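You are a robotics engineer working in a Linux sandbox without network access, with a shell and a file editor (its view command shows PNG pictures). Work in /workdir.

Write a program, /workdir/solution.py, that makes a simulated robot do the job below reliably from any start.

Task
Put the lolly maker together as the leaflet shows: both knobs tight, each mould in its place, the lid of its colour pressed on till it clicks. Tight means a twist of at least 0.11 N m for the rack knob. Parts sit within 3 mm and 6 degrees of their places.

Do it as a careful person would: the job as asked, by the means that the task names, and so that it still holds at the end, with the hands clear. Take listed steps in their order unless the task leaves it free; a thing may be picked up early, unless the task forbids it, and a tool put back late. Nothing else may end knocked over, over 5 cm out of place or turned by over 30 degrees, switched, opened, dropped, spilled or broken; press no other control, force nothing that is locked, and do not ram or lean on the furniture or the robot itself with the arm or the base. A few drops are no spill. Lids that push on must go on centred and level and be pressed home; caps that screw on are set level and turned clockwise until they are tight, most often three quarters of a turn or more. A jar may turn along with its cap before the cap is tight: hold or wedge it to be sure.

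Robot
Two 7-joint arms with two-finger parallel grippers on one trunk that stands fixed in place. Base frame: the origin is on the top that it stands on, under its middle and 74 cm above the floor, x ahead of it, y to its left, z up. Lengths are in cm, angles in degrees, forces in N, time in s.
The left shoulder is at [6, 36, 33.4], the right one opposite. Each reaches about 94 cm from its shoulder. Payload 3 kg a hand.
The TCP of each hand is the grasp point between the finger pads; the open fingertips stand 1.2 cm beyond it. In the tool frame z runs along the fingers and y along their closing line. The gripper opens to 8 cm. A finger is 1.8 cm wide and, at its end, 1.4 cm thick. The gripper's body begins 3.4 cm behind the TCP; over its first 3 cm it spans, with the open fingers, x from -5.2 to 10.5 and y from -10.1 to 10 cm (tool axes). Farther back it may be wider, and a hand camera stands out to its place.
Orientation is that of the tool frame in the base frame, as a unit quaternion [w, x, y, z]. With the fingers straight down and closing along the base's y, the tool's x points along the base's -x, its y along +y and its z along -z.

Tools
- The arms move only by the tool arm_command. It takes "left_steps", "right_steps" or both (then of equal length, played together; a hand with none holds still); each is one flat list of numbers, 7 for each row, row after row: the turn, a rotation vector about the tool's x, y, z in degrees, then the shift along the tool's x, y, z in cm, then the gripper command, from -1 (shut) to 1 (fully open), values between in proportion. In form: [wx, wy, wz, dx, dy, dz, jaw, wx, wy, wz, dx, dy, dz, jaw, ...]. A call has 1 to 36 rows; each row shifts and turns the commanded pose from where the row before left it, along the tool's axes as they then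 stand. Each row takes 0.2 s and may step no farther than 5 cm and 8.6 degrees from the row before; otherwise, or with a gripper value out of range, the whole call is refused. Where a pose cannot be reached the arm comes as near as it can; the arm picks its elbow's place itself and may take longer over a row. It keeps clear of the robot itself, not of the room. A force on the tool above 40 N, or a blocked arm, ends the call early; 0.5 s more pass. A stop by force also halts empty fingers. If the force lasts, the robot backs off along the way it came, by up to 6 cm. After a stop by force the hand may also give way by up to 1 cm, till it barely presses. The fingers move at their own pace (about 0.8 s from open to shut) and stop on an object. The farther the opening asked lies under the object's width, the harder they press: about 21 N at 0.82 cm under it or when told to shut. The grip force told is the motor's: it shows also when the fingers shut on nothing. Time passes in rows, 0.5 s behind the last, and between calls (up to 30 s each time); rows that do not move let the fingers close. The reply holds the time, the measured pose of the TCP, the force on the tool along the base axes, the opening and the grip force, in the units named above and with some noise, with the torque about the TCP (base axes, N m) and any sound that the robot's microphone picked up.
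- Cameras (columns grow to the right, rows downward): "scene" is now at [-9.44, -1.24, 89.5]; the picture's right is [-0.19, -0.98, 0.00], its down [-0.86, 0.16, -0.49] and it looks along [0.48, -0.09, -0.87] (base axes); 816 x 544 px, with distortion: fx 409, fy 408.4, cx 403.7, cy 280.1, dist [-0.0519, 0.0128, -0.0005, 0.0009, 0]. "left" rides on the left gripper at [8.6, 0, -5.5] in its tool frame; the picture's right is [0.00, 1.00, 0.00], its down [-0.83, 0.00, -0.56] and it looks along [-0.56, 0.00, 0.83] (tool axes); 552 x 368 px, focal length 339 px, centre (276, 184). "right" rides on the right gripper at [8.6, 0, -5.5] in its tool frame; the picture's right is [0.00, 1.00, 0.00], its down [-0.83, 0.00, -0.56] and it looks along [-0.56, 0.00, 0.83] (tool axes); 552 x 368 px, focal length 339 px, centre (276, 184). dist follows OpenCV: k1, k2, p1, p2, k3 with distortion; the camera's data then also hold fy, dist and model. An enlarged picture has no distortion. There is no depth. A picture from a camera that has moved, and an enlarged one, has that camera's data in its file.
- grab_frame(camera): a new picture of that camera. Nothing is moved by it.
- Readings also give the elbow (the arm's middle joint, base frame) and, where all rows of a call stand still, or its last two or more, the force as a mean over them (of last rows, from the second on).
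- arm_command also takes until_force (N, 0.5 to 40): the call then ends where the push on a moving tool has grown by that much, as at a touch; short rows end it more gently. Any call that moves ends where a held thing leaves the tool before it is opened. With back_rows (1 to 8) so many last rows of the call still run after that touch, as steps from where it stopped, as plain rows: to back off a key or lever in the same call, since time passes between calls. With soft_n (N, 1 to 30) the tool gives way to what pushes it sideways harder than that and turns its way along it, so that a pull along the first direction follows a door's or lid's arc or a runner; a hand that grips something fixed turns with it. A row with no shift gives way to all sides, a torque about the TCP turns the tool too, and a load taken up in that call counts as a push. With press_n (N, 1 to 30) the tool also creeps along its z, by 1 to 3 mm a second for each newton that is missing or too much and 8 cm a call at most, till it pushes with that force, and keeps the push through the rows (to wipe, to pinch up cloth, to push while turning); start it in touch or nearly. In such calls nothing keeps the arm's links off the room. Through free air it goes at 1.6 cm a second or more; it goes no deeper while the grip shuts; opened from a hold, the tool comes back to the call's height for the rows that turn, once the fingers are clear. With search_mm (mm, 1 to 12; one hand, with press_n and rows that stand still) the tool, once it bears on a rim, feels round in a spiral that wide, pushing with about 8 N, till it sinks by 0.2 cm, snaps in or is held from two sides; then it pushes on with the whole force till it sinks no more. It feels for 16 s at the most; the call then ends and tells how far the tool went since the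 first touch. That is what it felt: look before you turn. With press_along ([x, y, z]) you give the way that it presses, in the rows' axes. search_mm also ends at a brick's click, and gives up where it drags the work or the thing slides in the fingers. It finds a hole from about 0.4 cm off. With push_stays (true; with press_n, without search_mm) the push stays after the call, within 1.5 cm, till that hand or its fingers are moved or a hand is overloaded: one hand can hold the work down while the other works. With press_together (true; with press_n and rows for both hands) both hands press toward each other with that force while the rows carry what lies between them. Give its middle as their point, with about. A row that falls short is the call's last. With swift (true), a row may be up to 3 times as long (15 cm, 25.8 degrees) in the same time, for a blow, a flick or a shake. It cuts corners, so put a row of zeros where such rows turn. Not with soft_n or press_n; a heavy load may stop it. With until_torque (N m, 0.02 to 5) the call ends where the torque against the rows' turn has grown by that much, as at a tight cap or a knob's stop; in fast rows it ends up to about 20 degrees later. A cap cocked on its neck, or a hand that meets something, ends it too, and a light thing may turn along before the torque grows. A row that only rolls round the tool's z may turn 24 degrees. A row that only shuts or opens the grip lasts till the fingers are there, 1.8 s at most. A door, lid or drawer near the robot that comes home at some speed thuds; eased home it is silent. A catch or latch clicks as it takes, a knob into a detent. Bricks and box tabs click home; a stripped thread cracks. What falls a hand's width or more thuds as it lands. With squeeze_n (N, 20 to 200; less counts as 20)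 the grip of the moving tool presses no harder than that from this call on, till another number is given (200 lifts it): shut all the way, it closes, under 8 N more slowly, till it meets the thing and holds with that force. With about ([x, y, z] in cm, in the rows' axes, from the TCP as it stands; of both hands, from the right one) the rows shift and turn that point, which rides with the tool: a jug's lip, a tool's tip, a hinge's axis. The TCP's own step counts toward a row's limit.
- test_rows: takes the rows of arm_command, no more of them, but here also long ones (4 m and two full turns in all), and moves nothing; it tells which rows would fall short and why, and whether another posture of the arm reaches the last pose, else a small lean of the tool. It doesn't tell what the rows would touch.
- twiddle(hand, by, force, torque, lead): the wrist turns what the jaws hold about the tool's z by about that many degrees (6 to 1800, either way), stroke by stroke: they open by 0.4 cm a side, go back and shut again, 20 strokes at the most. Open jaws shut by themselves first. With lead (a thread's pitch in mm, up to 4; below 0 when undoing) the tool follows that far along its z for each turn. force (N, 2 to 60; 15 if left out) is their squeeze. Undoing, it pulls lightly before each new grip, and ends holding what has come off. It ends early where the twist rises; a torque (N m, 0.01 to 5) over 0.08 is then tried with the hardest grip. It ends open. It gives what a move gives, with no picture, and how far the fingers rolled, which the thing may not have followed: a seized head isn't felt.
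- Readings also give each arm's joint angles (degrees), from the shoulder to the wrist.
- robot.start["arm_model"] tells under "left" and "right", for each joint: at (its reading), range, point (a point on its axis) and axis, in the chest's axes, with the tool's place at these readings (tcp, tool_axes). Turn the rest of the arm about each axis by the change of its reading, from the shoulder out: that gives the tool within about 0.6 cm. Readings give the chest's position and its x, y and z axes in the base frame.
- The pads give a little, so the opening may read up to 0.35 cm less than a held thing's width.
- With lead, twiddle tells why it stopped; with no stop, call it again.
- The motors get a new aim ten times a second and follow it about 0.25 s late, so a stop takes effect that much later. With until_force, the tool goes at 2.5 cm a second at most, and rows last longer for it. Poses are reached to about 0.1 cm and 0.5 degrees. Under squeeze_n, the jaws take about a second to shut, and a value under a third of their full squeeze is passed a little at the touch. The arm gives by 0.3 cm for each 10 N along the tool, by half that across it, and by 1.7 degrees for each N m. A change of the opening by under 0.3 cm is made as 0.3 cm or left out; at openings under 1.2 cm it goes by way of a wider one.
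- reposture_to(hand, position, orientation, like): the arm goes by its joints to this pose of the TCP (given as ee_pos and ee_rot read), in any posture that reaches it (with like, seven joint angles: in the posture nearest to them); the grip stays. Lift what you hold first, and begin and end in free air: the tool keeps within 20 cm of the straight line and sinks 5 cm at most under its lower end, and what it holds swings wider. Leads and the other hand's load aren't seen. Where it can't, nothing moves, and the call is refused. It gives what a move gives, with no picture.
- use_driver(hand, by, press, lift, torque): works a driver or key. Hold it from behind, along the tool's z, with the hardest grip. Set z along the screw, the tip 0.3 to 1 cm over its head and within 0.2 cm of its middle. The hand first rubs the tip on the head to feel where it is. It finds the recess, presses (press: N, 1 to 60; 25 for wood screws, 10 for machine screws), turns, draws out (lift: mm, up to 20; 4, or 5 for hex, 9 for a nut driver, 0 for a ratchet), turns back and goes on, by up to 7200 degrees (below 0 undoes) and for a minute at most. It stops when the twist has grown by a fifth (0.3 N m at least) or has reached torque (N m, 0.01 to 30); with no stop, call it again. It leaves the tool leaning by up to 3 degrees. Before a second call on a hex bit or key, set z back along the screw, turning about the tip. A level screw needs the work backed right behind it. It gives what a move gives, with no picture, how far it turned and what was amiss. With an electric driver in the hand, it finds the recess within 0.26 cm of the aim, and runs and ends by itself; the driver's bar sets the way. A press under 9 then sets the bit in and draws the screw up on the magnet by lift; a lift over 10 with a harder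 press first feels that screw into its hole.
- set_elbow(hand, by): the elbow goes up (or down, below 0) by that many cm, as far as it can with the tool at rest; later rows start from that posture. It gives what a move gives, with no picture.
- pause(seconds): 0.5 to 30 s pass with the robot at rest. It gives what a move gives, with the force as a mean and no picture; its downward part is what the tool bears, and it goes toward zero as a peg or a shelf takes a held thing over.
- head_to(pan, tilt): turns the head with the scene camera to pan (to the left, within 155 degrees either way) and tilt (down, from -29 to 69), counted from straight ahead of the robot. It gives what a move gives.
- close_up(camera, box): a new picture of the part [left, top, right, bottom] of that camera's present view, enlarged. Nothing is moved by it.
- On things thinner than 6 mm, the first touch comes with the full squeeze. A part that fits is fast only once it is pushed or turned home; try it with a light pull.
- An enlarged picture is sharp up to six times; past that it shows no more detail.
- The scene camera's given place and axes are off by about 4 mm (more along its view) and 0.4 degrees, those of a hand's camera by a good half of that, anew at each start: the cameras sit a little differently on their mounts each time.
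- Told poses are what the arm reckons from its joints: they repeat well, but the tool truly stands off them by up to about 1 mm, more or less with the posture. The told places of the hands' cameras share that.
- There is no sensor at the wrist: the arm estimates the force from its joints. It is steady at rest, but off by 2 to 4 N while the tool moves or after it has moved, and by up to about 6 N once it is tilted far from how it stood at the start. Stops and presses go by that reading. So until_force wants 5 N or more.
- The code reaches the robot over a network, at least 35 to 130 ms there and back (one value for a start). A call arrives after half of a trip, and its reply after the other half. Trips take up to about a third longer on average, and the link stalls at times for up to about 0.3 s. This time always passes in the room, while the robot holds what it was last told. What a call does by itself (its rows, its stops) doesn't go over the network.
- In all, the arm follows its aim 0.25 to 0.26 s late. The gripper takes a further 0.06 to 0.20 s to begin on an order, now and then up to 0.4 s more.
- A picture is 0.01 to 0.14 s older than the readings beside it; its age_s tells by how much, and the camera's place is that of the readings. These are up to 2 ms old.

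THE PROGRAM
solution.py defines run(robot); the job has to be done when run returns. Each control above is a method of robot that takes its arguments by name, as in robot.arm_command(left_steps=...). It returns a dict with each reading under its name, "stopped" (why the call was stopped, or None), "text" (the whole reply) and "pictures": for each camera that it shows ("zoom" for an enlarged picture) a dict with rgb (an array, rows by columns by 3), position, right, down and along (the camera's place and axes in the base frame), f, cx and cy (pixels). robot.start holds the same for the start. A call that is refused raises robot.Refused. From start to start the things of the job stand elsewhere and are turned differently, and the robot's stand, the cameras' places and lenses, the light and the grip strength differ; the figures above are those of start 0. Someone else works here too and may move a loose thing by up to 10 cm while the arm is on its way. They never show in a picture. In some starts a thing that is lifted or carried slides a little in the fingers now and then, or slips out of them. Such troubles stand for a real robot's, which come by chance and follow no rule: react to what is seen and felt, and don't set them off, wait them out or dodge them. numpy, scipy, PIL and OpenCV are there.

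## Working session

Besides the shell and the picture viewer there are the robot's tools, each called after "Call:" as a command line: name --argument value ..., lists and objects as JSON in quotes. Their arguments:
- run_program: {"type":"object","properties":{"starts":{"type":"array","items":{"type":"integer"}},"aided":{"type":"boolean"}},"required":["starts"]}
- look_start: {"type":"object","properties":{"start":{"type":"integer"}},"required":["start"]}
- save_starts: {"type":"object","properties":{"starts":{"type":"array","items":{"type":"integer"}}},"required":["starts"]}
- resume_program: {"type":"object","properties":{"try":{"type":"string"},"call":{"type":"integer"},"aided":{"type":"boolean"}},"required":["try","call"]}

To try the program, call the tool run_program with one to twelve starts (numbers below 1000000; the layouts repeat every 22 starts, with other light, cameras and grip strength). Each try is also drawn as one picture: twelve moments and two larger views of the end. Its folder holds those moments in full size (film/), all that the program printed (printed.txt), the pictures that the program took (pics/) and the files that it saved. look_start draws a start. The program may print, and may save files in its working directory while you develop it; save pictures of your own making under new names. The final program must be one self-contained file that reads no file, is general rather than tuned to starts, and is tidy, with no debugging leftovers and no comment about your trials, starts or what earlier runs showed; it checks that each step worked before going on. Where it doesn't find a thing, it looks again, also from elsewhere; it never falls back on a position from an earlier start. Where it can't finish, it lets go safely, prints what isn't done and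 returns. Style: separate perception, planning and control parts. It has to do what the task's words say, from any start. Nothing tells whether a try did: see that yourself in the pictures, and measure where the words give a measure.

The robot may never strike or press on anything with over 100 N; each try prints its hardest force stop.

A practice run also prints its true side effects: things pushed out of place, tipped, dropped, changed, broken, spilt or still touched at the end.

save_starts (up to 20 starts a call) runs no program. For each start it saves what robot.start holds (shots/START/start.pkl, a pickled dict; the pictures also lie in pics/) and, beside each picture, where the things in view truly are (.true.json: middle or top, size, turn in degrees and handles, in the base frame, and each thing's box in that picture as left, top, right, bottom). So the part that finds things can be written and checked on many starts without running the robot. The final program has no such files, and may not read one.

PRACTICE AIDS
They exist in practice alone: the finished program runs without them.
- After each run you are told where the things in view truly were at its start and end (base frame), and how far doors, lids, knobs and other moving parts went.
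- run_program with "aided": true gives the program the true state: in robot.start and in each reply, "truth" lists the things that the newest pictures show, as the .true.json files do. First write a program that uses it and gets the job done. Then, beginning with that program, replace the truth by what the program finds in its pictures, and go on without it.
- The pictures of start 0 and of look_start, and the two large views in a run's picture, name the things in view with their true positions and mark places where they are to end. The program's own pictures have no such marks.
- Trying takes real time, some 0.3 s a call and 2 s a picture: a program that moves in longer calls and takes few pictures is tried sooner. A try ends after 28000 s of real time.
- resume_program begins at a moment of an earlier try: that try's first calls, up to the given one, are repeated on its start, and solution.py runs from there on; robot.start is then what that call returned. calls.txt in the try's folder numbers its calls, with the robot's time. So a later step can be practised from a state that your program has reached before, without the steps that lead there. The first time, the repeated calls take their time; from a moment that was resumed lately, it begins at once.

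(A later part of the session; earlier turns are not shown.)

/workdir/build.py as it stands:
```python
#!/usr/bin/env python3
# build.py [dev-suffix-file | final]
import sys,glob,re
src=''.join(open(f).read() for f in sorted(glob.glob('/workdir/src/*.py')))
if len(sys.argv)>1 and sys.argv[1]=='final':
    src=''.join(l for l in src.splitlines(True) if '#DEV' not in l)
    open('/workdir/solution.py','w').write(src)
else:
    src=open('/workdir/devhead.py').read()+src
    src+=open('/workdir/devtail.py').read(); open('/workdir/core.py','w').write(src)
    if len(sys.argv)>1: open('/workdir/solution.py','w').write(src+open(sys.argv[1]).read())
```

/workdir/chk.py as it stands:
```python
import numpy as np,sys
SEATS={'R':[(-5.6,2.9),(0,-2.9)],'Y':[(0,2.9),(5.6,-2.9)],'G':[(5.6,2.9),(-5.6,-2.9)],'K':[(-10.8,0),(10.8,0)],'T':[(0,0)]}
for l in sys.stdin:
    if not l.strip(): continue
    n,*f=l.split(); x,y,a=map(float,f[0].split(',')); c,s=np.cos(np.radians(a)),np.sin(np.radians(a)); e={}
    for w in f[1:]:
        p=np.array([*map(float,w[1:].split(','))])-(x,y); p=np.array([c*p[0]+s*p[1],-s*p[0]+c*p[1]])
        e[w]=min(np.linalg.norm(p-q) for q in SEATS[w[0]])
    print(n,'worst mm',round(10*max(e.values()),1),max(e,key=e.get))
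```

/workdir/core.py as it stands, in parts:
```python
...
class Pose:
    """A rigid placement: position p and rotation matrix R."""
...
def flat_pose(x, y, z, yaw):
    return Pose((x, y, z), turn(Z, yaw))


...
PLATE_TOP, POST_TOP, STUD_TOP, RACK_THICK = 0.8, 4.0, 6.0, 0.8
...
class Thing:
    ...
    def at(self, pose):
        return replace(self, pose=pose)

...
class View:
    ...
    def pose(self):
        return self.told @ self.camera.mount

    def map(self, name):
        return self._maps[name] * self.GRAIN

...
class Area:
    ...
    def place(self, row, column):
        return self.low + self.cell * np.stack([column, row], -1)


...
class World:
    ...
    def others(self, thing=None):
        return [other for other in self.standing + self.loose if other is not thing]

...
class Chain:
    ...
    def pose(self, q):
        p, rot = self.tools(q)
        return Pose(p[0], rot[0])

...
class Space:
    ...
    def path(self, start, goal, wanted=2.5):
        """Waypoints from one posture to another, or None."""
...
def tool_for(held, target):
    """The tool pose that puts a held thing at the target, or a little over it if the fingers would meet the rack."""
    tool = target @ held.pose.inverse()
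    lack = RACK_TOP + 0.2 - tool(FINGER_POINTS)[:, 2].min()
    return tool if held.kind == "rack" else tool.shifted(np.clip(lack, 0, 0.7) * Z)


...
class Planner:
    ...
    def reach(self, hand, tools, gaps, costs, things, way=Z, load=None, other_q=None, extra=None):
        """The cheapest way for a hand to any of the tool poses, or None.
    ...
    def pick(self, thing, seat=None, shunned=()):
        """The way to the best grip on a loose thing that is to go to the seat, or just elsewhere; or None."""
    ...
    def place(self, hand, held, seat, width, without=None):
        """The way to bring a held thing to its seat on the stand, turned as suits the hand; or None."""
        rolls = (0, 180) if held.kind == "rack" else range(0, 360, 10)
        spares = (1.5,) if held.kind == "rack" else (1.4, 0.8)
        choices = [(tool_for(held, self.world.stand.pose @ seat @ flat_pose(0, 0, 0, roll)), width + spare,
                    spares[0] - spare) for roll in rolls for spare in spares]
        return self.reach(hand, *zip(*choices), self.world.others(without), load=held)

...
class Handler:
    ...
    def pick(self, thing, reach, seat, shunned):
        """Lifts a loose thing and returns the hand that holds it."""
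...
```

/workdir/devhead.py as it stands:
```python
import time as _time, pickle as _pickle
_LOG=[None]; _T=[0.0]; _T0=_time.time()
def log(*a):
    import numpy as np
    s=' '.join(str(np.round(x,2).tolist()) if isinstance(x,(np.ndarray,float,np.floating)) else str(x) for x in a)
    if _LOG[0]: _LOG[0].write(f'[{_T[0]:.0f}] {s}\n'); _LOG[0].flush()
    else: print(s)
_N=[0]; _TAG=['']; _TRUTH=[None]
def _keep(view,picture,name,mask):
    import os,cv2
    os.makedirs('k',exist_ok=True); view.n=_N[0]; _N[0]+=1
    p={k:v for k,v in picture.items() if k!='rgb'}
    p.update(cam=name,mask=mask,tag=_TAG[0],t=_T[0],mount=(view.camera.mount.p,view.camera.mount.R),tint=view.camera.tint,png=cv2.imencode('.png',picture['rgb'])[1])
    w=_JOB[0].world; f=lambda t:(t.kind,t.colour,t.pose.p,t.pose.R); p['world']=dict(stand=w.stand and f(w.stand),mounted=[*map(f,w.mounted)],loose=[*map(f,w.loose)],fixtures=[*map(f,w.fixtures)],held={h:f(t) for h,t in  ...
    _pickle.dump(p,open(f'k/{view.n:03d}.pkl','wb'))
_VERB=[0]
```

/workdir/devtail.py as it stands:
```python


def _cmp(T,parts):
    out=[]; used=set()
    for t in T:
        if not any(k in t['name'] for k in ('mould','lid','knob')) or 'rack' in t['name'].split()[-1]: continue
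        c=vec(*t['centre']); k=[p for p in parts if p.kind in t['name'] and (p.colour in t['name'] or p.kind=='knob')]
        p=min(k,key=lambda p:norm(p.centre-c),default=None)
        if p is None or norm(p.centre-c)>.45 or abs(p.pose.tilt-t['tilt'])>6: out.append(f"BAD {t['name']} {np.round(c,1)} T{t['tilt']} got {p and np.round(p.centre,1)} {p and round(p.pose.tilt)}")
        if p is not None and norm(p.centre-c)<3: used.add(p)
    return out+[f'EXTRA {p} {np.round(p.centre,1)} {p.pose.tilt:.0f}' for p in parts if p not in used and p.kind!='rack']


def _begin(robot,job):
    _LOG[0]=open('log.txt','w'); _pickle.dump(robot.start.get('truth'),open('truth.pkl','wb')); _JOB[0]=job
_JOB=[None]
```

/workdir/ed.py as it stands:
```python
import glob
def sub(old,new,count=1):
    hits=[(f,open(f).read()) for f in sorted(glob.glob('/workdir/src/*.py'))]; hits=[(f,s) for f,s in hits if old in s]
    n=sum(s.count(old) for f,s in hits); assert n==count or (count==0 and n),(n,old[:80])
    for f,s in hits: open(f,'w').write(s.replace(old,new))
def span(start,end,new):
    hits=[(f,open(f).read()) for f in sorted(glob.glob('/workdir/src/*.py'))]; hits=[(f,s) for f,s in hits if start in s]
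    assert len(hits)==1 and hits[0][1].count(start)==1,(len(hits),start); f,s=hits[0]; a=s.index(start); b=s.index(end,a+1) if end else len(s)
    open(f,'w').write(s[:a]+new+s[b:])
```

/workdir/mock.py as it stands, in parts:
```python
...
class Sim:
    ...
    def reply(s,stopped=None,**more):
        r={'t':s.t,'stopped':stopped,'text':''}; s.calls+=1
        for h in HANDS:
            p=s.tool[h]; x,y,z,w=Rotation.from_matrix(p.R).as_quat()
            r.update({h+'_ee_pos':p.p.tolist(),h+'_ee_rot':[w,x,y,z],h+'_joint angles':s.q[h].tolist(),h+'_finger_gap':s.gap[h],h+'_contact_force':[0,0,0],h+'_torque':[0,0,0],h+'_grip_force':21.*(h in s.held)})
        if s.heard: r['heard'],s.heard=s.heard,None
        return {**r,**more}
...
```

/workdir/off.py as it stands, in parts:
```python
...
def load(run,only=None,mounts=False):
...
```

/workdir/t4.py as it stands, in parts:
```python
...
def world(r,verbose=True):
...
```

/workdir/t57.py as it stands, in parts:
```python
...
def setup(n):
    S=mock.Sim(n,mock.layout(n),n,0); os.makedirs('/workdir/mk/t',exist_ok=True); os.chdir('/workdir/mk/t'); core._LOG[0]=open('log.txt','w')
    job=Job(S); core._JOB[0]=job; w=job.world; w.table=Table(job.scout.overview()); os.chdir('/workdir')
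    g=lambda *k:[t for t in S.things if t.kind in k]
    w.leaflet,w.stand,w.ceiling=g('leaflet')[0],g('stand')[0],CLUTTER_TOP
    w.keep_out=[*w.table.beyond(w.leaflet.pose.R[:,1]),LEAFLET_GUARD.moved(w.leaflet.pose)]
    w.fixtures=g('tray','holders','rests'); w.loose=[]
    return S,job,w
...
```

Call:
run_program --starts '[255,256,257,258,259,260,261]' --aided false

```text
start 255: the program ran to its end; ended at 1544 s after 1184 calls; force stops 0; side effects: none; picture: runs/054_start255/film.png
truly, at the start (base frame, cm): lolly stand middle [48.8, 1.4, 3.0], turned 59.0 degrees; mould rack middle [21.4, -15.6, 2.2], turned 48.0 degrees; red lolly mould middle [27.0, -25.3, 4.1], turned 44.0 degrees; yellow lolly mould middle [40.6, -15.6, 4.1], turned -130.0 degrees; green lolly mould middle [52.7, -16.7, 3.3], turned -69.0 degrees; green lolly mould middle [44.7, -24.1, 1.5], turned 63.0 degrees; red lolly mould middle [37.2, -35.3, 3.3], turned 121.0 degrees; yellow lolly mould middle [32.5, -17.4, 4.1], turned 48.0 degrees; rack knob middle [76.5, 36.7, 1.6], turned -95.0 degrees; rack knob middle [64.8, -5.5, 0.8], turned 22.0 degrees; red lolly lid middle [74.7, 18.8, 2.5], turned 39.0 degrees; yellow lolly lid middle [80.0, 18.4, 3.1], turned 158.0 degrees; green lolly lid middle [72.7, 29.9, 3.1], turned -147.0 degrees; green lolly lid middle [63.4, 15.3, 5.4], turned 160.0 degrees; red lolly lid middle [66.0, 28.9, 5.5], turned 41.0 degrees; yellow lolly lid middle [78.1, 26.4, 5.5], turned 78.0 degrees
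truly, at the end (base frame, cm): lolly stand middle [49.1, 1.7, 3.0], turned 55.0 degrees; mould rack middle [49.1, 1.7, 4.4], turned 55.0 degrees; red lolly mould middle [43.6, -1.2, 4.1], turned 50.0 degrees; yellow lolly mould middle [46.9, 3.3, 4.1], turned -103.0 degrees; green lolly mould middle [50.0, 7.9, 4.1], turned -131.0 degrees; green lolly mould middle [48.3, -4.5, 4.1], turned -155.0 degrees; red lolly mould middle [51.5, 0.1, 4.1], turned 114.0 degrees; yellow lolly mould middle [54.8, 4.6, 4.1], turned 76.0 degrees; rack knob middle [42.9, -7.1, 5.5], turned 42.0 degrees; rack knob middle [55.3, 10.5, 5.5], turned -72.0 degrees; red lolly lid middle [51.5, 0.1, 6.7], turned 159.0 degrees; yellow lolly lid middle [54.8, 4.6, 6.7], turned -134.0 degrees; green lolly lid middle [48.3, -4.5, 6.7], turned -114.0 degrees; green lolly lid middle [50.0, 7.9, 6.7], turned 146.0 degrees; red lolly lid middle [43.6, -1.2, 6.7], turned -60.0 degrees; yellow lolly lid middle [46.9, 3.3, 6.7], turned 27.0 degrees
Trouble with the green mould at the back right: the right hand has missed the green mould.
Trouble with the yellow lid at the front right: the yellow lid is not where it was.
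The lolly maker is put together.

start 256: the program ran to its end; ended at 1717 s after 1246 calls; force stops 0; side effects: none; picture: runs/054_start256/film.png
truly, at the start (base frame, cm): lolly stand middle [46.5, 5.8, 3.0], turned 33.0 degrees; mould rack middle [22.4, -15.5, 2.2], turned 45.0 degrees; red lolly mould middle [26.6, -28.2, 4.1], turned -48.0 degrees; yellow lolly mould middle [49.7, -10.4, 3.3], turned -156.0 degrees; green lolly mould middle [19.5, -38.8, 1.5], turned 133.0 degrees; green lolly mould middle [42.0, -29.8, 1.5], turned 41.0 degrees; red lolly mould middle [38.6, -32.7, 1.5], turned 71.0 degrees; yellow lolly mould middle [41.7, -17.4, 4.1], turned -104.0 degrees; rack knob middle [66.0, 12.7, 1.6], turned 77.0 degrees; rack knob middle [80.6, 24.2, 1.6], turned 85.0 degrees; red lolly lid middle [74.0, 21.9, 5.4], turned 52.0 degrees; yellow lolly lid middle [78.9, 41.3, 1.8], turned -14.0 degrees; green lolly lid middle [71.4, 33.2, 5.5], turned 45.0 degrees; green lolly lid middle [63.2, 50.0, 2.3], turned 38.0 degrees; red lolly lid middle [66.1, 27.9, 5.5], turned 45.0 degrees; yellow lolly lid middle [76.7, 27.9, 5.5], turned 45.0 degrees
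truly, at the end (base frame, cm): lolly stand middle [45.7, 4.3, 3.0], turned 29.0 degrees; mould rack middle [45.8, 4.4, 4.4], turned 29.0 degrees; red lolly mould middle [39.5, 4.1, 4.1], turned -27.0 degrees; yellow lolly mould middle [44.5, 6.9, 4.1], turned -155.0 degrees; green lolly mould middle [42.3, -0.8, 4.1], turned 40.0 degrees; green lolly mould middle [49.3, 9.6, 4.1], turned 37.0 degrees; red lolly mould middle [47.2, 1.9, 4.1], turned -58.0 degrees; yellow lolly mould middle [52.1, 4.5, 4.1], turned 158.0 degrees; rack knob middle [36.3, -0.9, 5.5], turned -17.0 degrees; rack knob middle [55.2, 9.6, 5.5], turned 6.0 degrees; red lolly lid middle [47.2, 1.9, 6.7], turned -2.0 degrees; yellow lolly lid middle [52.1, 4.5, 6.7], turned 39.0 degrees; green lolly lid middle [49.3, 9.6, 6.7], turned 5.0 degrees; green lolly lid middle [42.3, -0.8, 6.7], turned -30.0 degrees; red lolly lid middle [39.5, 4.1, 6.7], turned -85.0 degrees; yellow lolly lid middle [44.5, 6.9, 6.7], turned -20.0 degrees
Trouble with the right knob: the stand is not where it was.
Trouble with the green lid at the front left: the green lid slipped out of the left hand.
The lolly maker is put together.

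start 257: the program ran to its end; ended at 1444 s after 1061 calls; force stops 0; side effects: none; picture: runs/054_start257/film.png
truly, at the start (base frame, cm): lolly stand middle [46.3, 8.3, 3.0], turned 51.0 degrees; mould rack middle [18.7, -13.8, 2.2], turned 45.0 degrees; red lolly mould middle [26.3, -20.1, 4.1], turned -77.0 degrees; yellow lolly mould middle [46.5, -13.4, 3.3], turned 64.0 degrees; green lolly mould middle [11.9, -5.9, 3.3], turned -161.0 degrees; green lolly mould middle [35.9, -14.9, 4.1], turned -62.0 degrees; red lolly mould middle [33.1, -29.0, 3.3], turned 133.0 degrees; yellow lolly mould middle [39.0, -20.6, 4.1], turned 9.0 degrees; rack knob middle [60.0, 39.7, 0.8], turned 36.0 degrees; rack knob middle [71.9, 15.5, 1.6], turned 13.0 degrees; red lolly lid middle [68.8, 25.9, 5.5], turned 46.0 degrees; yellow lolly lid middle [54.6, 32.2, 2.3], turned 81.0 degrees; green lolly lid middle [68.7, 36.5, 5.5], turned 46.0 degrees; green lolly lid middle [80.0, 38.2, 2.3], turned 32.0 degrees; red lolly lid middle [63.5, 31.1, 5.5], turned 46.0 degrees; yellow lolly lid middle [74.1, 31.3, 5.5], turned 46.0 degrees
truly, at the end (base frame, cm): lolly stand middle [46.2, 8.4, 3.0], turned 49.0 degrees; mould rack middle [46.2, 8.4, 4.4], turned 50.0 degrees; red lolly mould middle [40.4, 6.0, 4.1], turned -53.0 degrees; yellow lolly mould middle [43.9, 10.3, 4.1], turned 104.0 degrees; green lolly mould middle [44.8, 2.3, 4.1], turned -123.0 degrees; green lolly mould middle [47.6, 14.6, 4.1], turned -60.0 degrees; red lolly mould middle [48.4, 6.6, 4.1], turned -173.0 degrees; yellow lolly mould middle [52.0, 10.8, 4.1], turned 147.0 degrees; rack knob middle [53.2, 16.6, 5.5], turned -123.0 degrees; rack knob middle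 [39.1, 0.2, 5.5], turned 94.0 degrees; red lolly lid middle [40.4, 6.0, 6.7], turned -25.0 degrees; yellow lolly lid middle [52.0, 10.8, 6.7], turned -108.0 degrees; green lolly lid middle [47.6, 14.6, 6.7], turned 11.0 degrees; green lolly lid middle [44.8, 2.3, 6.7], turned -9.0 degrees; red lolly lid middle [48.4, 6.6, 6.7], turned -8.0 degrees; yellow lolly lid middle [43.9, 10.3, 6.7], turned 8.0 degrees
Trouble with the left knob: the left hand has missed the knob.
The lolly maker is put together.

start 258: the program ran to its end; ended at 1387 s after 1054 calls; force stops 0; side effects: none; picture: runs/054_start258/film.png
truly, at the start (base frame, cm): lolly stand middle [44.0, 7.7, 3.0], turned 51.0 degrees; mould rack middle [20.3, -15.4, 2.2], turned 35.0 degrees; red lolly mould middle [24.8, -23.9, 4.1], turned 35.0 degrees; yellow lolly mould middle [60.7, -4.9, 3.3], turned -135.0 degrees; green lolly mould middle [39.9, -31.1, 3.3], turned 133.0 degrees; green lolly mould middle [51.2, -7.2, 3.3], turned -82.0 degrees; red lolly mould middle [19.9, -33.5, 4.1], turned 105.0 degrees; yellow lolly mould middle [49.8, -17.0, 3.3], turned -115.0 degrees; rack knob middle [84.8, 15.3, 0.8], turned -172.0 degrees; rack knob middle [54.1, 28.1, 0.8], turned 111.0 degrees; red lolly lid middle [71.4, 22.6, 5.5], turned 45.0 degrees; yellow lolly lid middle [61.6, 37.1, 2.3], turned 143.0 degrees; green lolly lid middle [71.4, 33.2, 5.5], turned 45.0 degrees; green lolly lid middle [82.8, 10.0, 2.3], turned -11.0 degrees; red lolly lid middle [66.1, 27.9, 5.5], turned 45.0 degrees; yellow lolly lid middle [76.7, 27.9, 5.5], turned 45.0 degrees
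truly, at the end (base frame, cm): lolly stand middle [44.3, 7.7, 3.0], turned 49.0 degrees; mould rack middle [44.3, 7.8, 4.4], turned -131.0 degrees; red lolly mould middle [38.5, 5.5, 4.1], turned 53.0 degrees; yellow lolly mould middle [42.2, 9.7, 4.1], turned -107.0 degrees; green lolly mould middle [42.8, 1.6, 4.1], turned 52.0 degrees; green lolly mould middle [45.8, 13.8, 4.1], turned -66.0 degrees; red lolly mould middle [46.5, 5.7, 4.1], turned 82.0 degrees; yellow lolly mould middle [50.2, 10.0, 4.1], turned -65.0 degrees; rack knob middle [51.4, 15.9, 5.5], turned -59.0 degrees; rack knob middle [37.2, -0.4, 5.5], turned -113.0 degrees; red lolly lid middle [38.5, 5.5, 6.7], turned -11.0 degrees; yellow lolly lid middle [50.2, 10.0, 6.7], turned -128.0 degrees; green lolly lid middle [45.8, 13.8, 6.7], turned 11.0 degrees; green lolly lid middle [42.8, 1.6, 6.7], turned 65.0 degrees; red lolly lid middle [46.5, 5.7, 6.7], turned -5.0 degrees; yellow lolly lid middle [42.2, 9.7, 6.7], turned 33.0 degrees
The lolly maker is put together.

start 259: the program ran to its end; ended at 1412 s after 1082 calls; force stops 0; side effects: none; picture: runs/054_start259/film.png
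truly, at the start (base frame, cm): lolly stand middle [42.0, 2.5, 3.0], turned 46.0 degrees; mould rack middle [19.5, -19.0, 2.2], turned 55.0 degrees; red lolly mould middle [26.7, -25.4, 4.1], turned 55.0 degrees; yellow lolly mould middle [45.7, -22.9, 1.5], turned -113.0 degrees; green lolly mould middle [34.3, -27.6, 4.1], turned 133.0 degrees; green lolly mould middle [52.6, -6.7, 3.3], turned -58.0 degrees; red lolly mould middle [52.8, -20.4, 3.3], turned 4.0 degrees; yellow lolly mould middle [44.5, -14.6, 1.5], turned -33.0 degrees; rack knob middle [63.0, -8.8, 0.8], turned -161.0 degrees; rack knob middle [58.9, 23.5, 1.6], turned -10.0 degrees; red lolly lid middle [71.3, 20.9, 5.5], turned 48.0 degrees; yellow lolly lid middle [86.2, 13.1, 2.3], turned 2.0 degrees; green lolly lid middle [70.7, 31.5, 5.5], turned 48.0 degrees; green lolly lid middle [76.1, 16.4, 3.1], turned 41.0 degrees; red lolly lid middle [65.7, 25.9, 5.5], turned 48.0 degrees; yellow lolly lid middle [76.3, 26.5, 5.5], turned 48.0 degrees
truly, at the end (base frame, cm): lolly stand middle [41.8, 2.2, 3.0], turned 45.0 degrees; mould rack middle [41.8, 2.2, 4.4], turned -135.0 degrees; red lolly mould middle [43.9, 0.0, 4.1], turned 74.0 degrees; yellow lolly mould middle [47.9, 4.0, 4.1], turned -11.0 degrees; green lolly mould middle [39.9, -3.8, 4.1], turned 131.0 degrees; green lolly mould middle [43.8, 8.1, 4.1], turned -49.0 degrees; red lolly mould middle [35.8, 0.1, 4.1], turned 95.0 degrees; yellow lolly mould middle [39.8, 4.1, 4.1], turned -106.0 degrees; rack knob middle [34.2, -5.5, 5.5], turned -138.0 degrees; rack knob middle [49.4, 9.9, 5.5], turned -158.0 degrees; red lolly lid middle [35.8, 0.1, 6.7], turned -164.0 degrees; yellow lolly lid middle [47.9, 4.0, 6.7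], turned -103.0 degrees; green lolly lid middle [43.8, 8.1, 6.7], turned 21.0 degrees; green lolly lid middle [39.9, -3.8, 6.7], turned -38.0 degrees; red lolly lid middle [43.9, 0.0, 6.7], turned -14.0 degrees; yellow lolly lid middle [39.8, 4.1, 6.7], turned 3.0 degrees
Trouble with the red mould at the back left: the right hand has missed the red mould.
The lolly maker is put together.

start 260: the program ran to its end; ended at 1417 s after 1096 calls; force stops 0; side effects: none; picture: runs/054_start260/film.png
truly, at the start (base frame, cm): lolly stand middle [41.6, 6.1, 3.0], turned 44.0 degrees; mould rack middle [20.2, -15.0, 2.2], turned 47.0 degrees; red lolly mould middle [26.4, -22.4, 4.1], turned 47.0 degrees; yellow lolly mould middle [37.5, -20.0, 4.1], turned -176.0 degrees; green lolly mould middle [30.6, -39.1, 1.5], turned 49.0 degrees; green lolly mould middle [33.6, -24.1, 4.1], turned 47.0 degrees; red lolly mould middle [48.8, -20.6, 3.3], turned 34.0 degrees; yellow lolly mould middle [47.9, -10.9, 3.3], turned 154.0 degrees; rack knob middle [87.5, 17.2, 0.8], turned -108.0 degrees; rack knob middle [82.1, 13.8, 1.1], turned -109.0 degrees; red lolly lid middle [72.5, 16.6, 3.1], turned 66.0 degrees; yellow lolly lid middle [51.4, 27.0, 1.8], turned 126.0 degrees; green lolly lid middle [71.4, 33.2, 5.5], turned 45.0 degrees; green lolly lid middle [57.1, 31.2, 1.8], turned 163.0 degrees; red lolly lid middle [66.1, 27.9, 5.5], turned 45.0 degrees; yellow lolly lid middle [76.7, 27.9, 5.5], turned 45.0 degrees
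truly, at the end (base frame, cm): lolly stand middle [40.7, 7.5, 3.0], turned 47.0 degrees; mould rack middle [40.7, 7.4, 4.4], turned 47.0 degrees; red lolly mould middle [42.8, 5.5, 4.1], turned 91.0 degrees; yellow lolly mould middle [46.6, 9.6, 4.1], turned -115.0 degrees; green lolly mould middle [39.1, 1.4, 4.1], turned -69.0 degrees; green lolly mould middle [42.4, 13.6, 4.1], turned 51.0 degrees; red lolly mould middle [34.8, 5.3, 4.1], turned 114.0 degrees; yellow lolly mould middle [38.7, 9.4, 4.1], turned -107.0 degrees; rack knob middle [33.4, -0.4, 5.5], turned -16.0 degrees; rack knob middle [48.1, 15.4, 5.5], turned 19.0 degrees; red lolly lid middle [42.8, 5.5, 6.7], turned 19.0 degrees; yellow lolly lid middle [46.6, 9.6, 6.7], turned -10.0 degrees; green lolly lid middle [42.4, 13.6, 6.7], turned 17.0 degrees; green lolly lid middle [39.1, 1.4, 6.7], turned -143.0 degrees; red lolly lid middle [34.8, 5.3, 6.7], turned -58.0 degrees; yellow lolly lid middle [38.7, 9.4, 6.7], turned 39.0 degrees
The lolly maker is put together.

start 261: the program ran to its end; ended at 1374 s after 1073 calls; force stops 0; side effects: none; picture: runs/054_start261/film.png
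truly, at the start (base frame, cm): lolly stand middle [49.2, 3.2, 3.0], turned 42.0 degrees; mould rack middle [22.3, -17.3, 2.2], turned 45.0 degrees; red lolly mould middle [28.1, -24.9, 4.1], turned 45.0 degrees; yellow lolly mould middle [18.7, -7.8, 3.3], turned 14.0 degrees; green lolly mould middle [50.5, -21.3, 3.3], turned -124.0 degrees; green lolly mould middle [41.0, -28.1, 3.3], turned -63.0 degrees; red lolly mould middle [26.3, -35.4, 4.1], turned 137.0 degrees; yellow lolly mould middle [49.9, -12.8, 3.3], turned -88.0 degrees; rack knob middle [65.2, 36.5, 0.9], turned -34.0 degrees; rack knob middle [83.0, 23.4, 1.6], turned -174.0 degrees; red lolly lid middle [72.5, 16.9, 3.1], turned -149.0 degrees; yellow lolly lid middle [56.6, 28.1, 2.3], turned -128.0 degrees; green lolly lid middle [71.2, 32.7, 5.5], turned 46.0 degrees; green lolly lid middle [72.5, 7.7, 3.1], turned -160.0 degrees; red lolly lid middle [65.9, 27.3, 5.5], turned 46.0 degrees; yellow lolly lid middle [76.5, 27.5, 5.5], turned 46.0 degrees
truly, at the end (base frame, cm): lolly stand middle [49.0, 3.3, 3.0], turned 40.0 degrees; mould rack middle [49.0, 3.3, 4.4], turned 40.0 degrees; red lolly mould middle [42.9, 2.0, 4.1], turned 55.0 degrees; yellow lolly mould middle [55.1, 4.7, 4.1], turned 173.0 degrees; green lolly mould middle [51.5, 9.2, 4.1], turned -129.0 degrees; green lolly mould middle [46.6, -2.5, 4.1], turned -133.0 degrees; red lolly mould middle [50.9, 1.1, 4.1], turned 111.0 degrees; yellow lolly mould middle [47.1, 5.6, 4.1], turned -58.0 degrees; rack knob middle [40.7, -3.6, 5.5], turned 62.0 degrees; rack knob middle [57.3, 10.2, 5.5], turned 15.0 degrees; red lolly lid middle [50.9, 1.1, 6.7], turned -138.0 degrees; yellow lolly lid middle [55.1, 4.7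, 6.7], turned -139.0 degrees; green lolly lid middle [51.5, 9.2, 6.7], turned -1.0 degrees; green lolly lid middle [46.6, -2.5, 6.7], turned -138.0 degrees; red lolly lid middle [42.9, 2.0, 6.7], turned -17.0 degrees; yellow lolly lid middle [47.1, 5.6, 6.7], turned 1.0 degrees
Trouble with the green mould at the back right: the green mould is not where it was.
The lolly maker is put together.
```

```bash
cd /workdir; python chk.py <<'E'
255 49.1,1.7,55 T49.1,1.7 R43.6,-1.2 Y46.9,3.3 G50.0,7.9 G48.3,-4.5 R51.5,0.1 Y54.8,4.6 K42.9,-7.1 K55.3,10.5
256 45.7,4.3,29 T45.8,4.4 R39.5,4.1 Y44.5,6.9 G42.3,-0.8 G49.3,9.6 R47.2,1.9 Y52.1,4.5 K36.3,-0.9 K55.2,9.6
257 46.2,8.4,49 T46.2,8.4 R40.4,6.0 Y43.9,10.3 G44.8,2.3 G47.6,14.6 R48.4,6.6 Y52.0,10.8 K53.2,16.6 K39.1,0.2
258 44.3,7.7,49 T44.3,7.8 R38.5,5.5 Y42.2,9.7 G42.8,1.6 G45.8,13.8 R46.5,5.7 Y50.2,10.0 K51.4,15.9 K37.2,-0.4
259 41.8,2.2,45 T41.8,2.2 R43.9,0.0 Y47.9,4.0 G39.9,-3.8 G43.8,8.1 R35.8,0.1 Y39.8,4.1 K34.2,-5.5 K49.4,9.9
260 40.7,7.5,47 T40.7,7.4 R42.8,5.5 Y46.6,9.6 G39.1,1.4 G42.4,13.6 R34.8,5.3 Y38.7,9.4 K33.4,-0.4 K48.1,15.4
261 49.0,3.3,40 T49.0,3.3 R42.9,2.0 Y55.1,4.7 G51.5,9.2 G46.6,-2.5 R50.9,1.1 Y47.1,5.6 K40.7,-3.6 K57.3,10.2
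E
python - <<'E'
import json,glob
d=json.load(open(sorted(glob.glob('shots/0/**/*scene*.true.json',recursive=True))[0]))
T=d if isinstance(d,list) else d.get('things',d)
for t in T:
    if 'rack' in t['name'] or 'stand' in t['name']: print(json.dumps(t)[:600])
E
ls runs/054_start258/pics/*.png | sed 's/.*\///' | head -50 | tr '\n' ' '
```

```text
255 worst mm 1.9 Y46.9,3.3
256 worst mm 2.2 Y44.5,6.9
257 worst mm 1.1 Y43.9,10.3
258 worst mm 1.4 R38.5,5.5
259 worst mm 1.9 R35.8,0.1
260 worst mm 1.4 Y38.7,9.4
261 worst mm 1.1 G51.5,9.2
{"name": "lolly stand", "centre": [46.5, 0.4, 3.0], "size": [25.0, 11.6, 6.0], "yaw": 40.0, "tilt": 0, "foot_top_z": [0.0, 6.0], "box": [313, 228, 410, 307]}
{"name": "mould rack", "centre": [22.3, -17.3, 2.2], "size": [24.2, 10.8, 0.8], "yaw": 45.0, "tilt": 0, "foot_top_z": [1.8, 2.6], "box": [406, 302, 499, 378]}
{"name": "rack knob", "centre": [78.0, 12.1, 1.6], "size": [2.7, 2.7, 1.5], "yaw": 1.0, "tilt": 0, "foot_top_z": [0.8, 2.3], "box": [301, 174, 311, 184]}
{"name": "rack knob", "centre": [80.3, 17.8, 1.6], "size": [2.7, 2.7, 1.5], "yaw": 35.0, "tilt": 0, "foot_top_z": [0.8, 2.3], "box": [281, 171, 291, 181]}
000_left.png 000_right.png 000_scene.png 005_scene.png 010_left.png 013_left.png 019_zoom.png 023_zoom.png 026_zoom.png 031_zoom.png 035_zoom.png 042_zoom.png 046_zoom.png 049_zoom.png 054_zoom.png 061_zoom.png 064_scene.png 065_zoom.png 069_right.png 070_zoom.png 074_scene.png 075_zoom.png 080_left.png 083_left.png 088_left.png 095_left.png 1000_left.png 1001_zoom.png 1014_right.png 1017_right.png 101_left.png 1026_right.png 1032_zoom.png 1039_left.png 1044_left.png 1048_left.png 104_left.png 1057_left.png 1060_zoom.png 1065_left.png 1070_left.png 1075_left.png 1076_zoom.png 1092_right.png 1096_right.png 109_left.png 1105_right.png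 1108_right.png 1112_right.png 1115_scene.png 
```

```bash
cd /workdir; python - <<'E'
import glob,cv2,numpy as np,os
F=sorted(glob.glob('runs/054_start258/pics/*.png'),key=lambda f:int(os.path.basename(f).split('_')[0]))
F=[f for f in F if os.path.basename(f)[:3] in('069','070')]+[f for f in F if 110<=int(os.path.basename(f).split('_')[0])<=200 and 'scene' not in f]
ims=[]
for f in F[:12]:
    im=cv2.resize(cv2.imread(f),(495,330),interpolation=cv2.INTER_AREA); im=np.clip(im*1.3,0,255).astype(np.uint8)
    cv2.putText(im,os.path.basename(f)[:-4],(4,16),0,0.55,(0,255,255),2); ims.append(im)
while len(ims)%4: ims.append(ims[0]*0)
cv2.imwrite('a.png',np.vstack([np.hstack(ims[i:i+4]) for i in range(0,len(ims),4)]))
E
```

```text
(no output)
```

View /workdir/a.png

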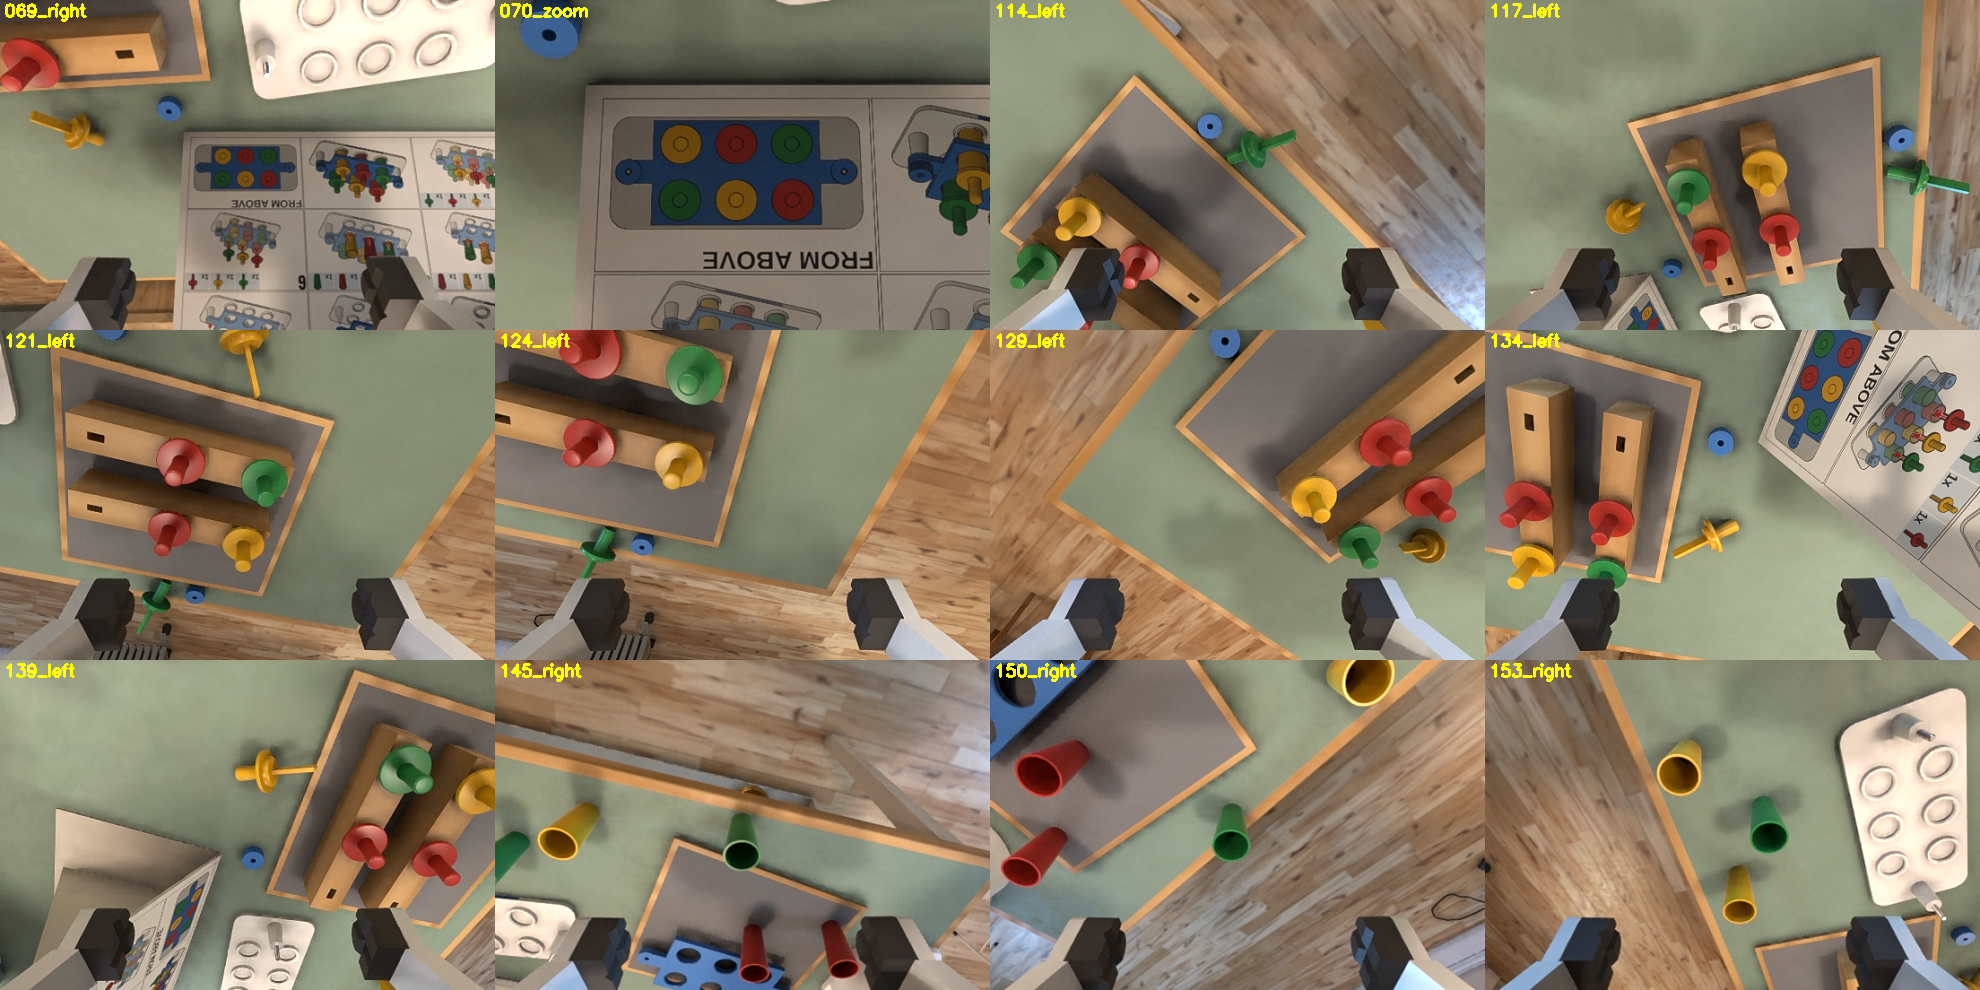

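```bash
cd /workdir && python - <<'E'
import cv2,numpy as np
o=[]
for n in (258,257):
    im=cv2.imread(f'runs/054_start{n}/film.png')[600:,:640]
    o.append(cv2.resize(im[60:300,60:480],None,fx=2.3,fy=2.3,interpolation=cv2.INTER_CUBIC))
cv2.imwrite('a.png',np.hstack(o))
E
grep -n "rack" src/25_grips.py src/45_handler.py | cut -c1-170
```

```text
src/25_grips.py:68:    "rack": [Grip(PLACE, Pose((x, y, z), pointing_down(yaw, lean)), 2.68, 4.2,
src/25_grips.py:115:    """The tool pose that puts a held thing at the target, or a little over it if the fingers would meet the rack."""
src/25_grips.py:118:    return tool if held.kind == "rack" else tool.shifted(np.clip(lack, 0, 0.7) * Z)
src/25_grips.py:154:        floors = [thing for thing in things if thing.kind == "tray" or (thing.kind == "rack" and thing.fast)]
src/25_grips.py:197:        frame = thing.pose if thing.kind == "rack" else axis_pose(thing.pose.p, thing.pose.axis)
src/25_grips.py:203:        things = self.world.others(thing) + [thing] * (thing.kind != "rack")
src/25_grips.py:216:            key = hand, grip if thing.kind == "rack" else grip.lean
src/25_grips.py:249:        rolls = (0, 180) if held.kind == "rack" else range(0, 360, 10)
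src/25_grips.py:250:        spares = (1.5,) if held.kind == "rack" else (1.4, 0.8)
src/45_handler.py:8:ENTRY = {"rack": STUD_TOP - POST_TOP, "knob": STUD_TOP - RACK_TOP, "mould": RACK_TOP - PLATE_TOP, "lid": 0.7}
src/45_handler.py:9:SLACK = {"rack": 0.35, "knob": 0.85, "mould": 0.25, "lid": 0.45}
src/45_handler.py:10:HIGHEST = {"rack": 0.6, "knob": 1.5, "mould": 0.45, "lid": 0.9}
src/45_handler.py:13:TRIAL_LIFT = 3.4    # lifted by this much, a lid's stick is still in its mould and the mould still in the rack
src/45_handler.py:103:            if thing.kind == "rack":
src/45_handler.py:175:        if thing.kind == "rack":
src/45_handler.py:213:        thing.fast |= thing.kind in ("rack", "mould") or (thing.kind == "lid" and self.arms.clicks > clicks)
src/45_handler.py:311:        at = knob.pose((0, 0, FINGERTIP + 0.65))    # the turning fingers have to stay well over the rack
src/45_handler.py:335:            print("A knob lies on the rack and turns freely, so it is upside down.")
```

View /workdir/a.png

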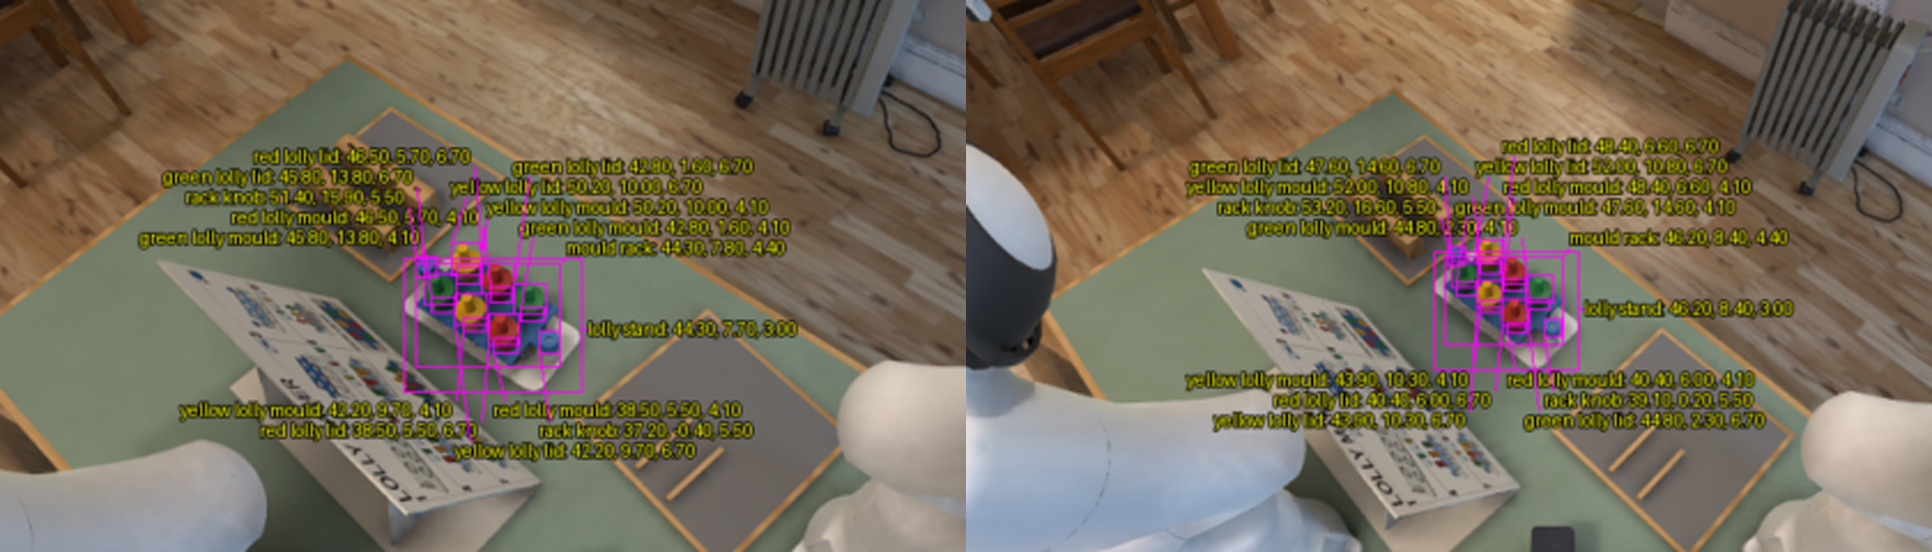

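```bash
cd /workdir && python - <<'E'
from ed import *
span('''        rolls = (0, 180) if held.kind == "rack" else range(0, 360, 10)''','''        return self.reach(hand, *zip(*choices), self.world.others(without), load=held)''',
'''        target = self.world.stand.pose @ seat
        if held.kind == "rack":    # it fits either way round, but is better not swung about
            lies = without.pose if without else self.arms.pose(hand) @ held.pose
            near = 180 * (lies.R[:, 0] @ target.R[:, 0] < 0)
            ways = [(near, 1.5, 0.0), (near + 180, 1.5, 6.0)]
        else:
            ways = [(roll, spare, 1.4 - spare) for roll in range(0, 360, 10) for spare in (1.4, 0.8)]
        choices = [(tool_for(held, target @ flat_pose(0, 0, 0, roll)), width + spare, cost)
                   for roll, spare, cost in ways]
''')
E
./build.py; cat > t58.py <<'E'
import sys,t57,core
from core import *
for n in map(int,sys.argv[1:]):
    S,job,w=t57.setup(n); w.loose=[t for t in S.things if t.kind in('mould','lid','knob','rack')]
    rack=[t for t in w.loose if t.kind=='rack'][0]; seat=Pose((0,0,POST_TOP)); P=job.planner
    r=P.pick(rack,seat)
    if not r: print(n,'no pick'); continue
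    S.place(r.hand,r.q); job.arms.reply=S.reply()
    held=rack.at(r.grip.holds); out=[]
    for roll in (0,180):
        near=180*(rack.pose.R[:,0]@w.stand.pose.R[:,0]<0)
        x=P.reach(r.hand,[tool_for(held,w.stand.pose@seat@flat_pose(0,0,0,near+roll))],[4.2],[0.],w.others(rack),load=held)
        out.append(x and (round(x.cost,1),x.q.round().tolist()))
    print(n,r.hand,r.grip.lean,r.grip.tool.p,round(r.cost,1),out,flush=True)
E
(OMP_NUM_THREADS=1 python t58.py 0 1 2 3 4 5 6 7 8 9 10 > o1.txt 2>&1 & OMP_NUM_THREADS=1 python t58.py 11 12 13 14 15 16 17 18 19 20 21 > o2.txt 2>&1; wait); cat o1.txt o2.txt | sed 's/np.float64//g; s/\.0,/,/g' | cut -c1-190
```

```text
0 left 0 [ 2.8 -2.9  0.9] 4.5 [((1.2), [22, 21, 17, 122, -10, 38, -4.0]), ((1.5), [-26, 31, 68, 133, -45, 44, -155.0])]
1 left 0 [ 2.8 -2.9  0.9] 4.5 [((1.1), [7, 18, 29, 128, -15, 37, 11.0]), ((1.5), [-20, 19, 61, 138, -29, 36, -152.0])]
2 left 0 [2.8 2.9 0.9] 4.4 [((1.2), [-34, 23, 66, 138, -36, 38, -175.0]), ((1.6), [19, 15, 23, 132, -10, 35, -6.0])]
3 left 0 [2.8 2.9 0.9] 4.5 [((1.2), [-42, 27, 74, 141, -42, 40, -148.0]), ((1.5), [11, 17, 29, 131, -14, 36, 18.0])]
4 left 0 [2.8 2.9 0.9] 4.4 [((1.3), [-42, 19, 74, 144, -33, 35, -176.0]), ((1.7), [17, 11, 25, 138, -9, 33, -5.0])]
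5 left 0 [2.8 2.9 0.9] 4.4 [((1.1), [-27, 22, 64, 138, -33, 37, -163.0]), ((1.6), [14, 19, 31, 128, -16, 37, 12.0])]
6 left 0 [2.8 2.9 0.9] 4.4 [((1.1), [-33, 29, 68, 135, -43, 42, -147.0]), ((1.5), [16, 21, 27, 124, -15, 38, 19.0])]
7 left 0 [ 2.8 -2.9  0.9] 4.5 [((1.2), [3, 14, 35, 136, -14, 34, 5.0]), ((2.0), [-39, 26, 80, 145, -44, 39, -148.0])]
8 left 0 [-2.8  2.9  0.9] 4.7 [((1.3), [-38, 24, 77, 144, -40, 38, -132.0]), ((1.4), [3, 11, 31, 138, -11, 32, 19.0])]
9 left 0 [2.8 2.9 0.9] 4.6 [((1.3), [-39, 13, 73, 147, -23, 32, -153.0]), ((1.5), [13, 14, 29, 134, -12, 34, 24.0])]
10 left 0 [2.8 2.9 0.9] 4.5 [((1.1), [-27, 24, 61, 135, -34, 39, -165.0]), ((1.4), [12, 21, 30, 125, -17, 38, 9.0])]
11 left 0 [2.8 2.9 0.9] 4.4 [((1.4), [-51, 31, 78, 142, -49, 43, -181.0]), ((1.4), [-5, 11, 45, 141, -15, 32, -15.0])]
12 left 0 [ 2.8 -2.9  0.9] 5.4 [((1.1), [31, 18, 3, 126, -2, 37, -10.0]), ((1.7), [-1, 12, 39, 139, -14, 33, -176.0])]
13 left 0 [2.8 2.9 0.9] 4.8 [((1.1), [-22, 24, 57, 132, -33, 39, -152.0]), ((1.5), [17, 23, 25, 120, -15, 40, 21.0])]
14 left 0 [2.8 2.9 0.9] 4.4 [((1.2), [-42, 31, 72, 136, -46, 43, -172.0]), ((1.4), [3, 17, 37, 132, -17, 35, -4.0])]
15 left 0 [-2.8  2.9  0.9] 4.8 [((1.3), [-36, 16, 71, 144, -29, 34, -161.0]), ((1.3), [-2, 16, 33, 133, -15, 35, 3.0])]
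16 left 0 [2.8 2.9 0.9] 4.5 [((1.6), [-10, 4, 42, 148, -6, 29, -182.0]), ((1.5), [5, 13, 34, 137, -13, 33, 10.0])]
17 left 0 [2.8 2.9 0.9] 4.7 [((1.3), [-33, 18, 70, 143, -31, 35, -163.0]), ((1.7), [25, 14, 21, 133, -9, 34, 8.0])]
18 left 0 [2.8 2.9 0.9] 4.5 [((1.3), [-46, 15, 79, 148, -29, 33, -169.0]), ((1.6), [6, 12, 37, 139, -13, 33, 7.0])]
19 left 0 [ 2.8 -2.9  0.9] 4.5 [((1.0), [5, 23, 30, 121, -18, 40, -1.0]), ((1.5), [-0, 15, 39, 135, -17, 34, -177.0])]
20 left 0 [2.8 2.9 0.9] 4.5 [((1.3), [-46, 11, 79, 149, -22, 31, -157.0]), ((1.6), [10, 12, 31, 137, -12, 33, 21.0])]
21 left 0 [2.8 2.9 0.9] 4.4 [((1.3), [-43, 20, 73, 143, -34, 35, -177.0]), ((1.5), [2, 13, 39, 137, -15, 33, -2.0])]
```

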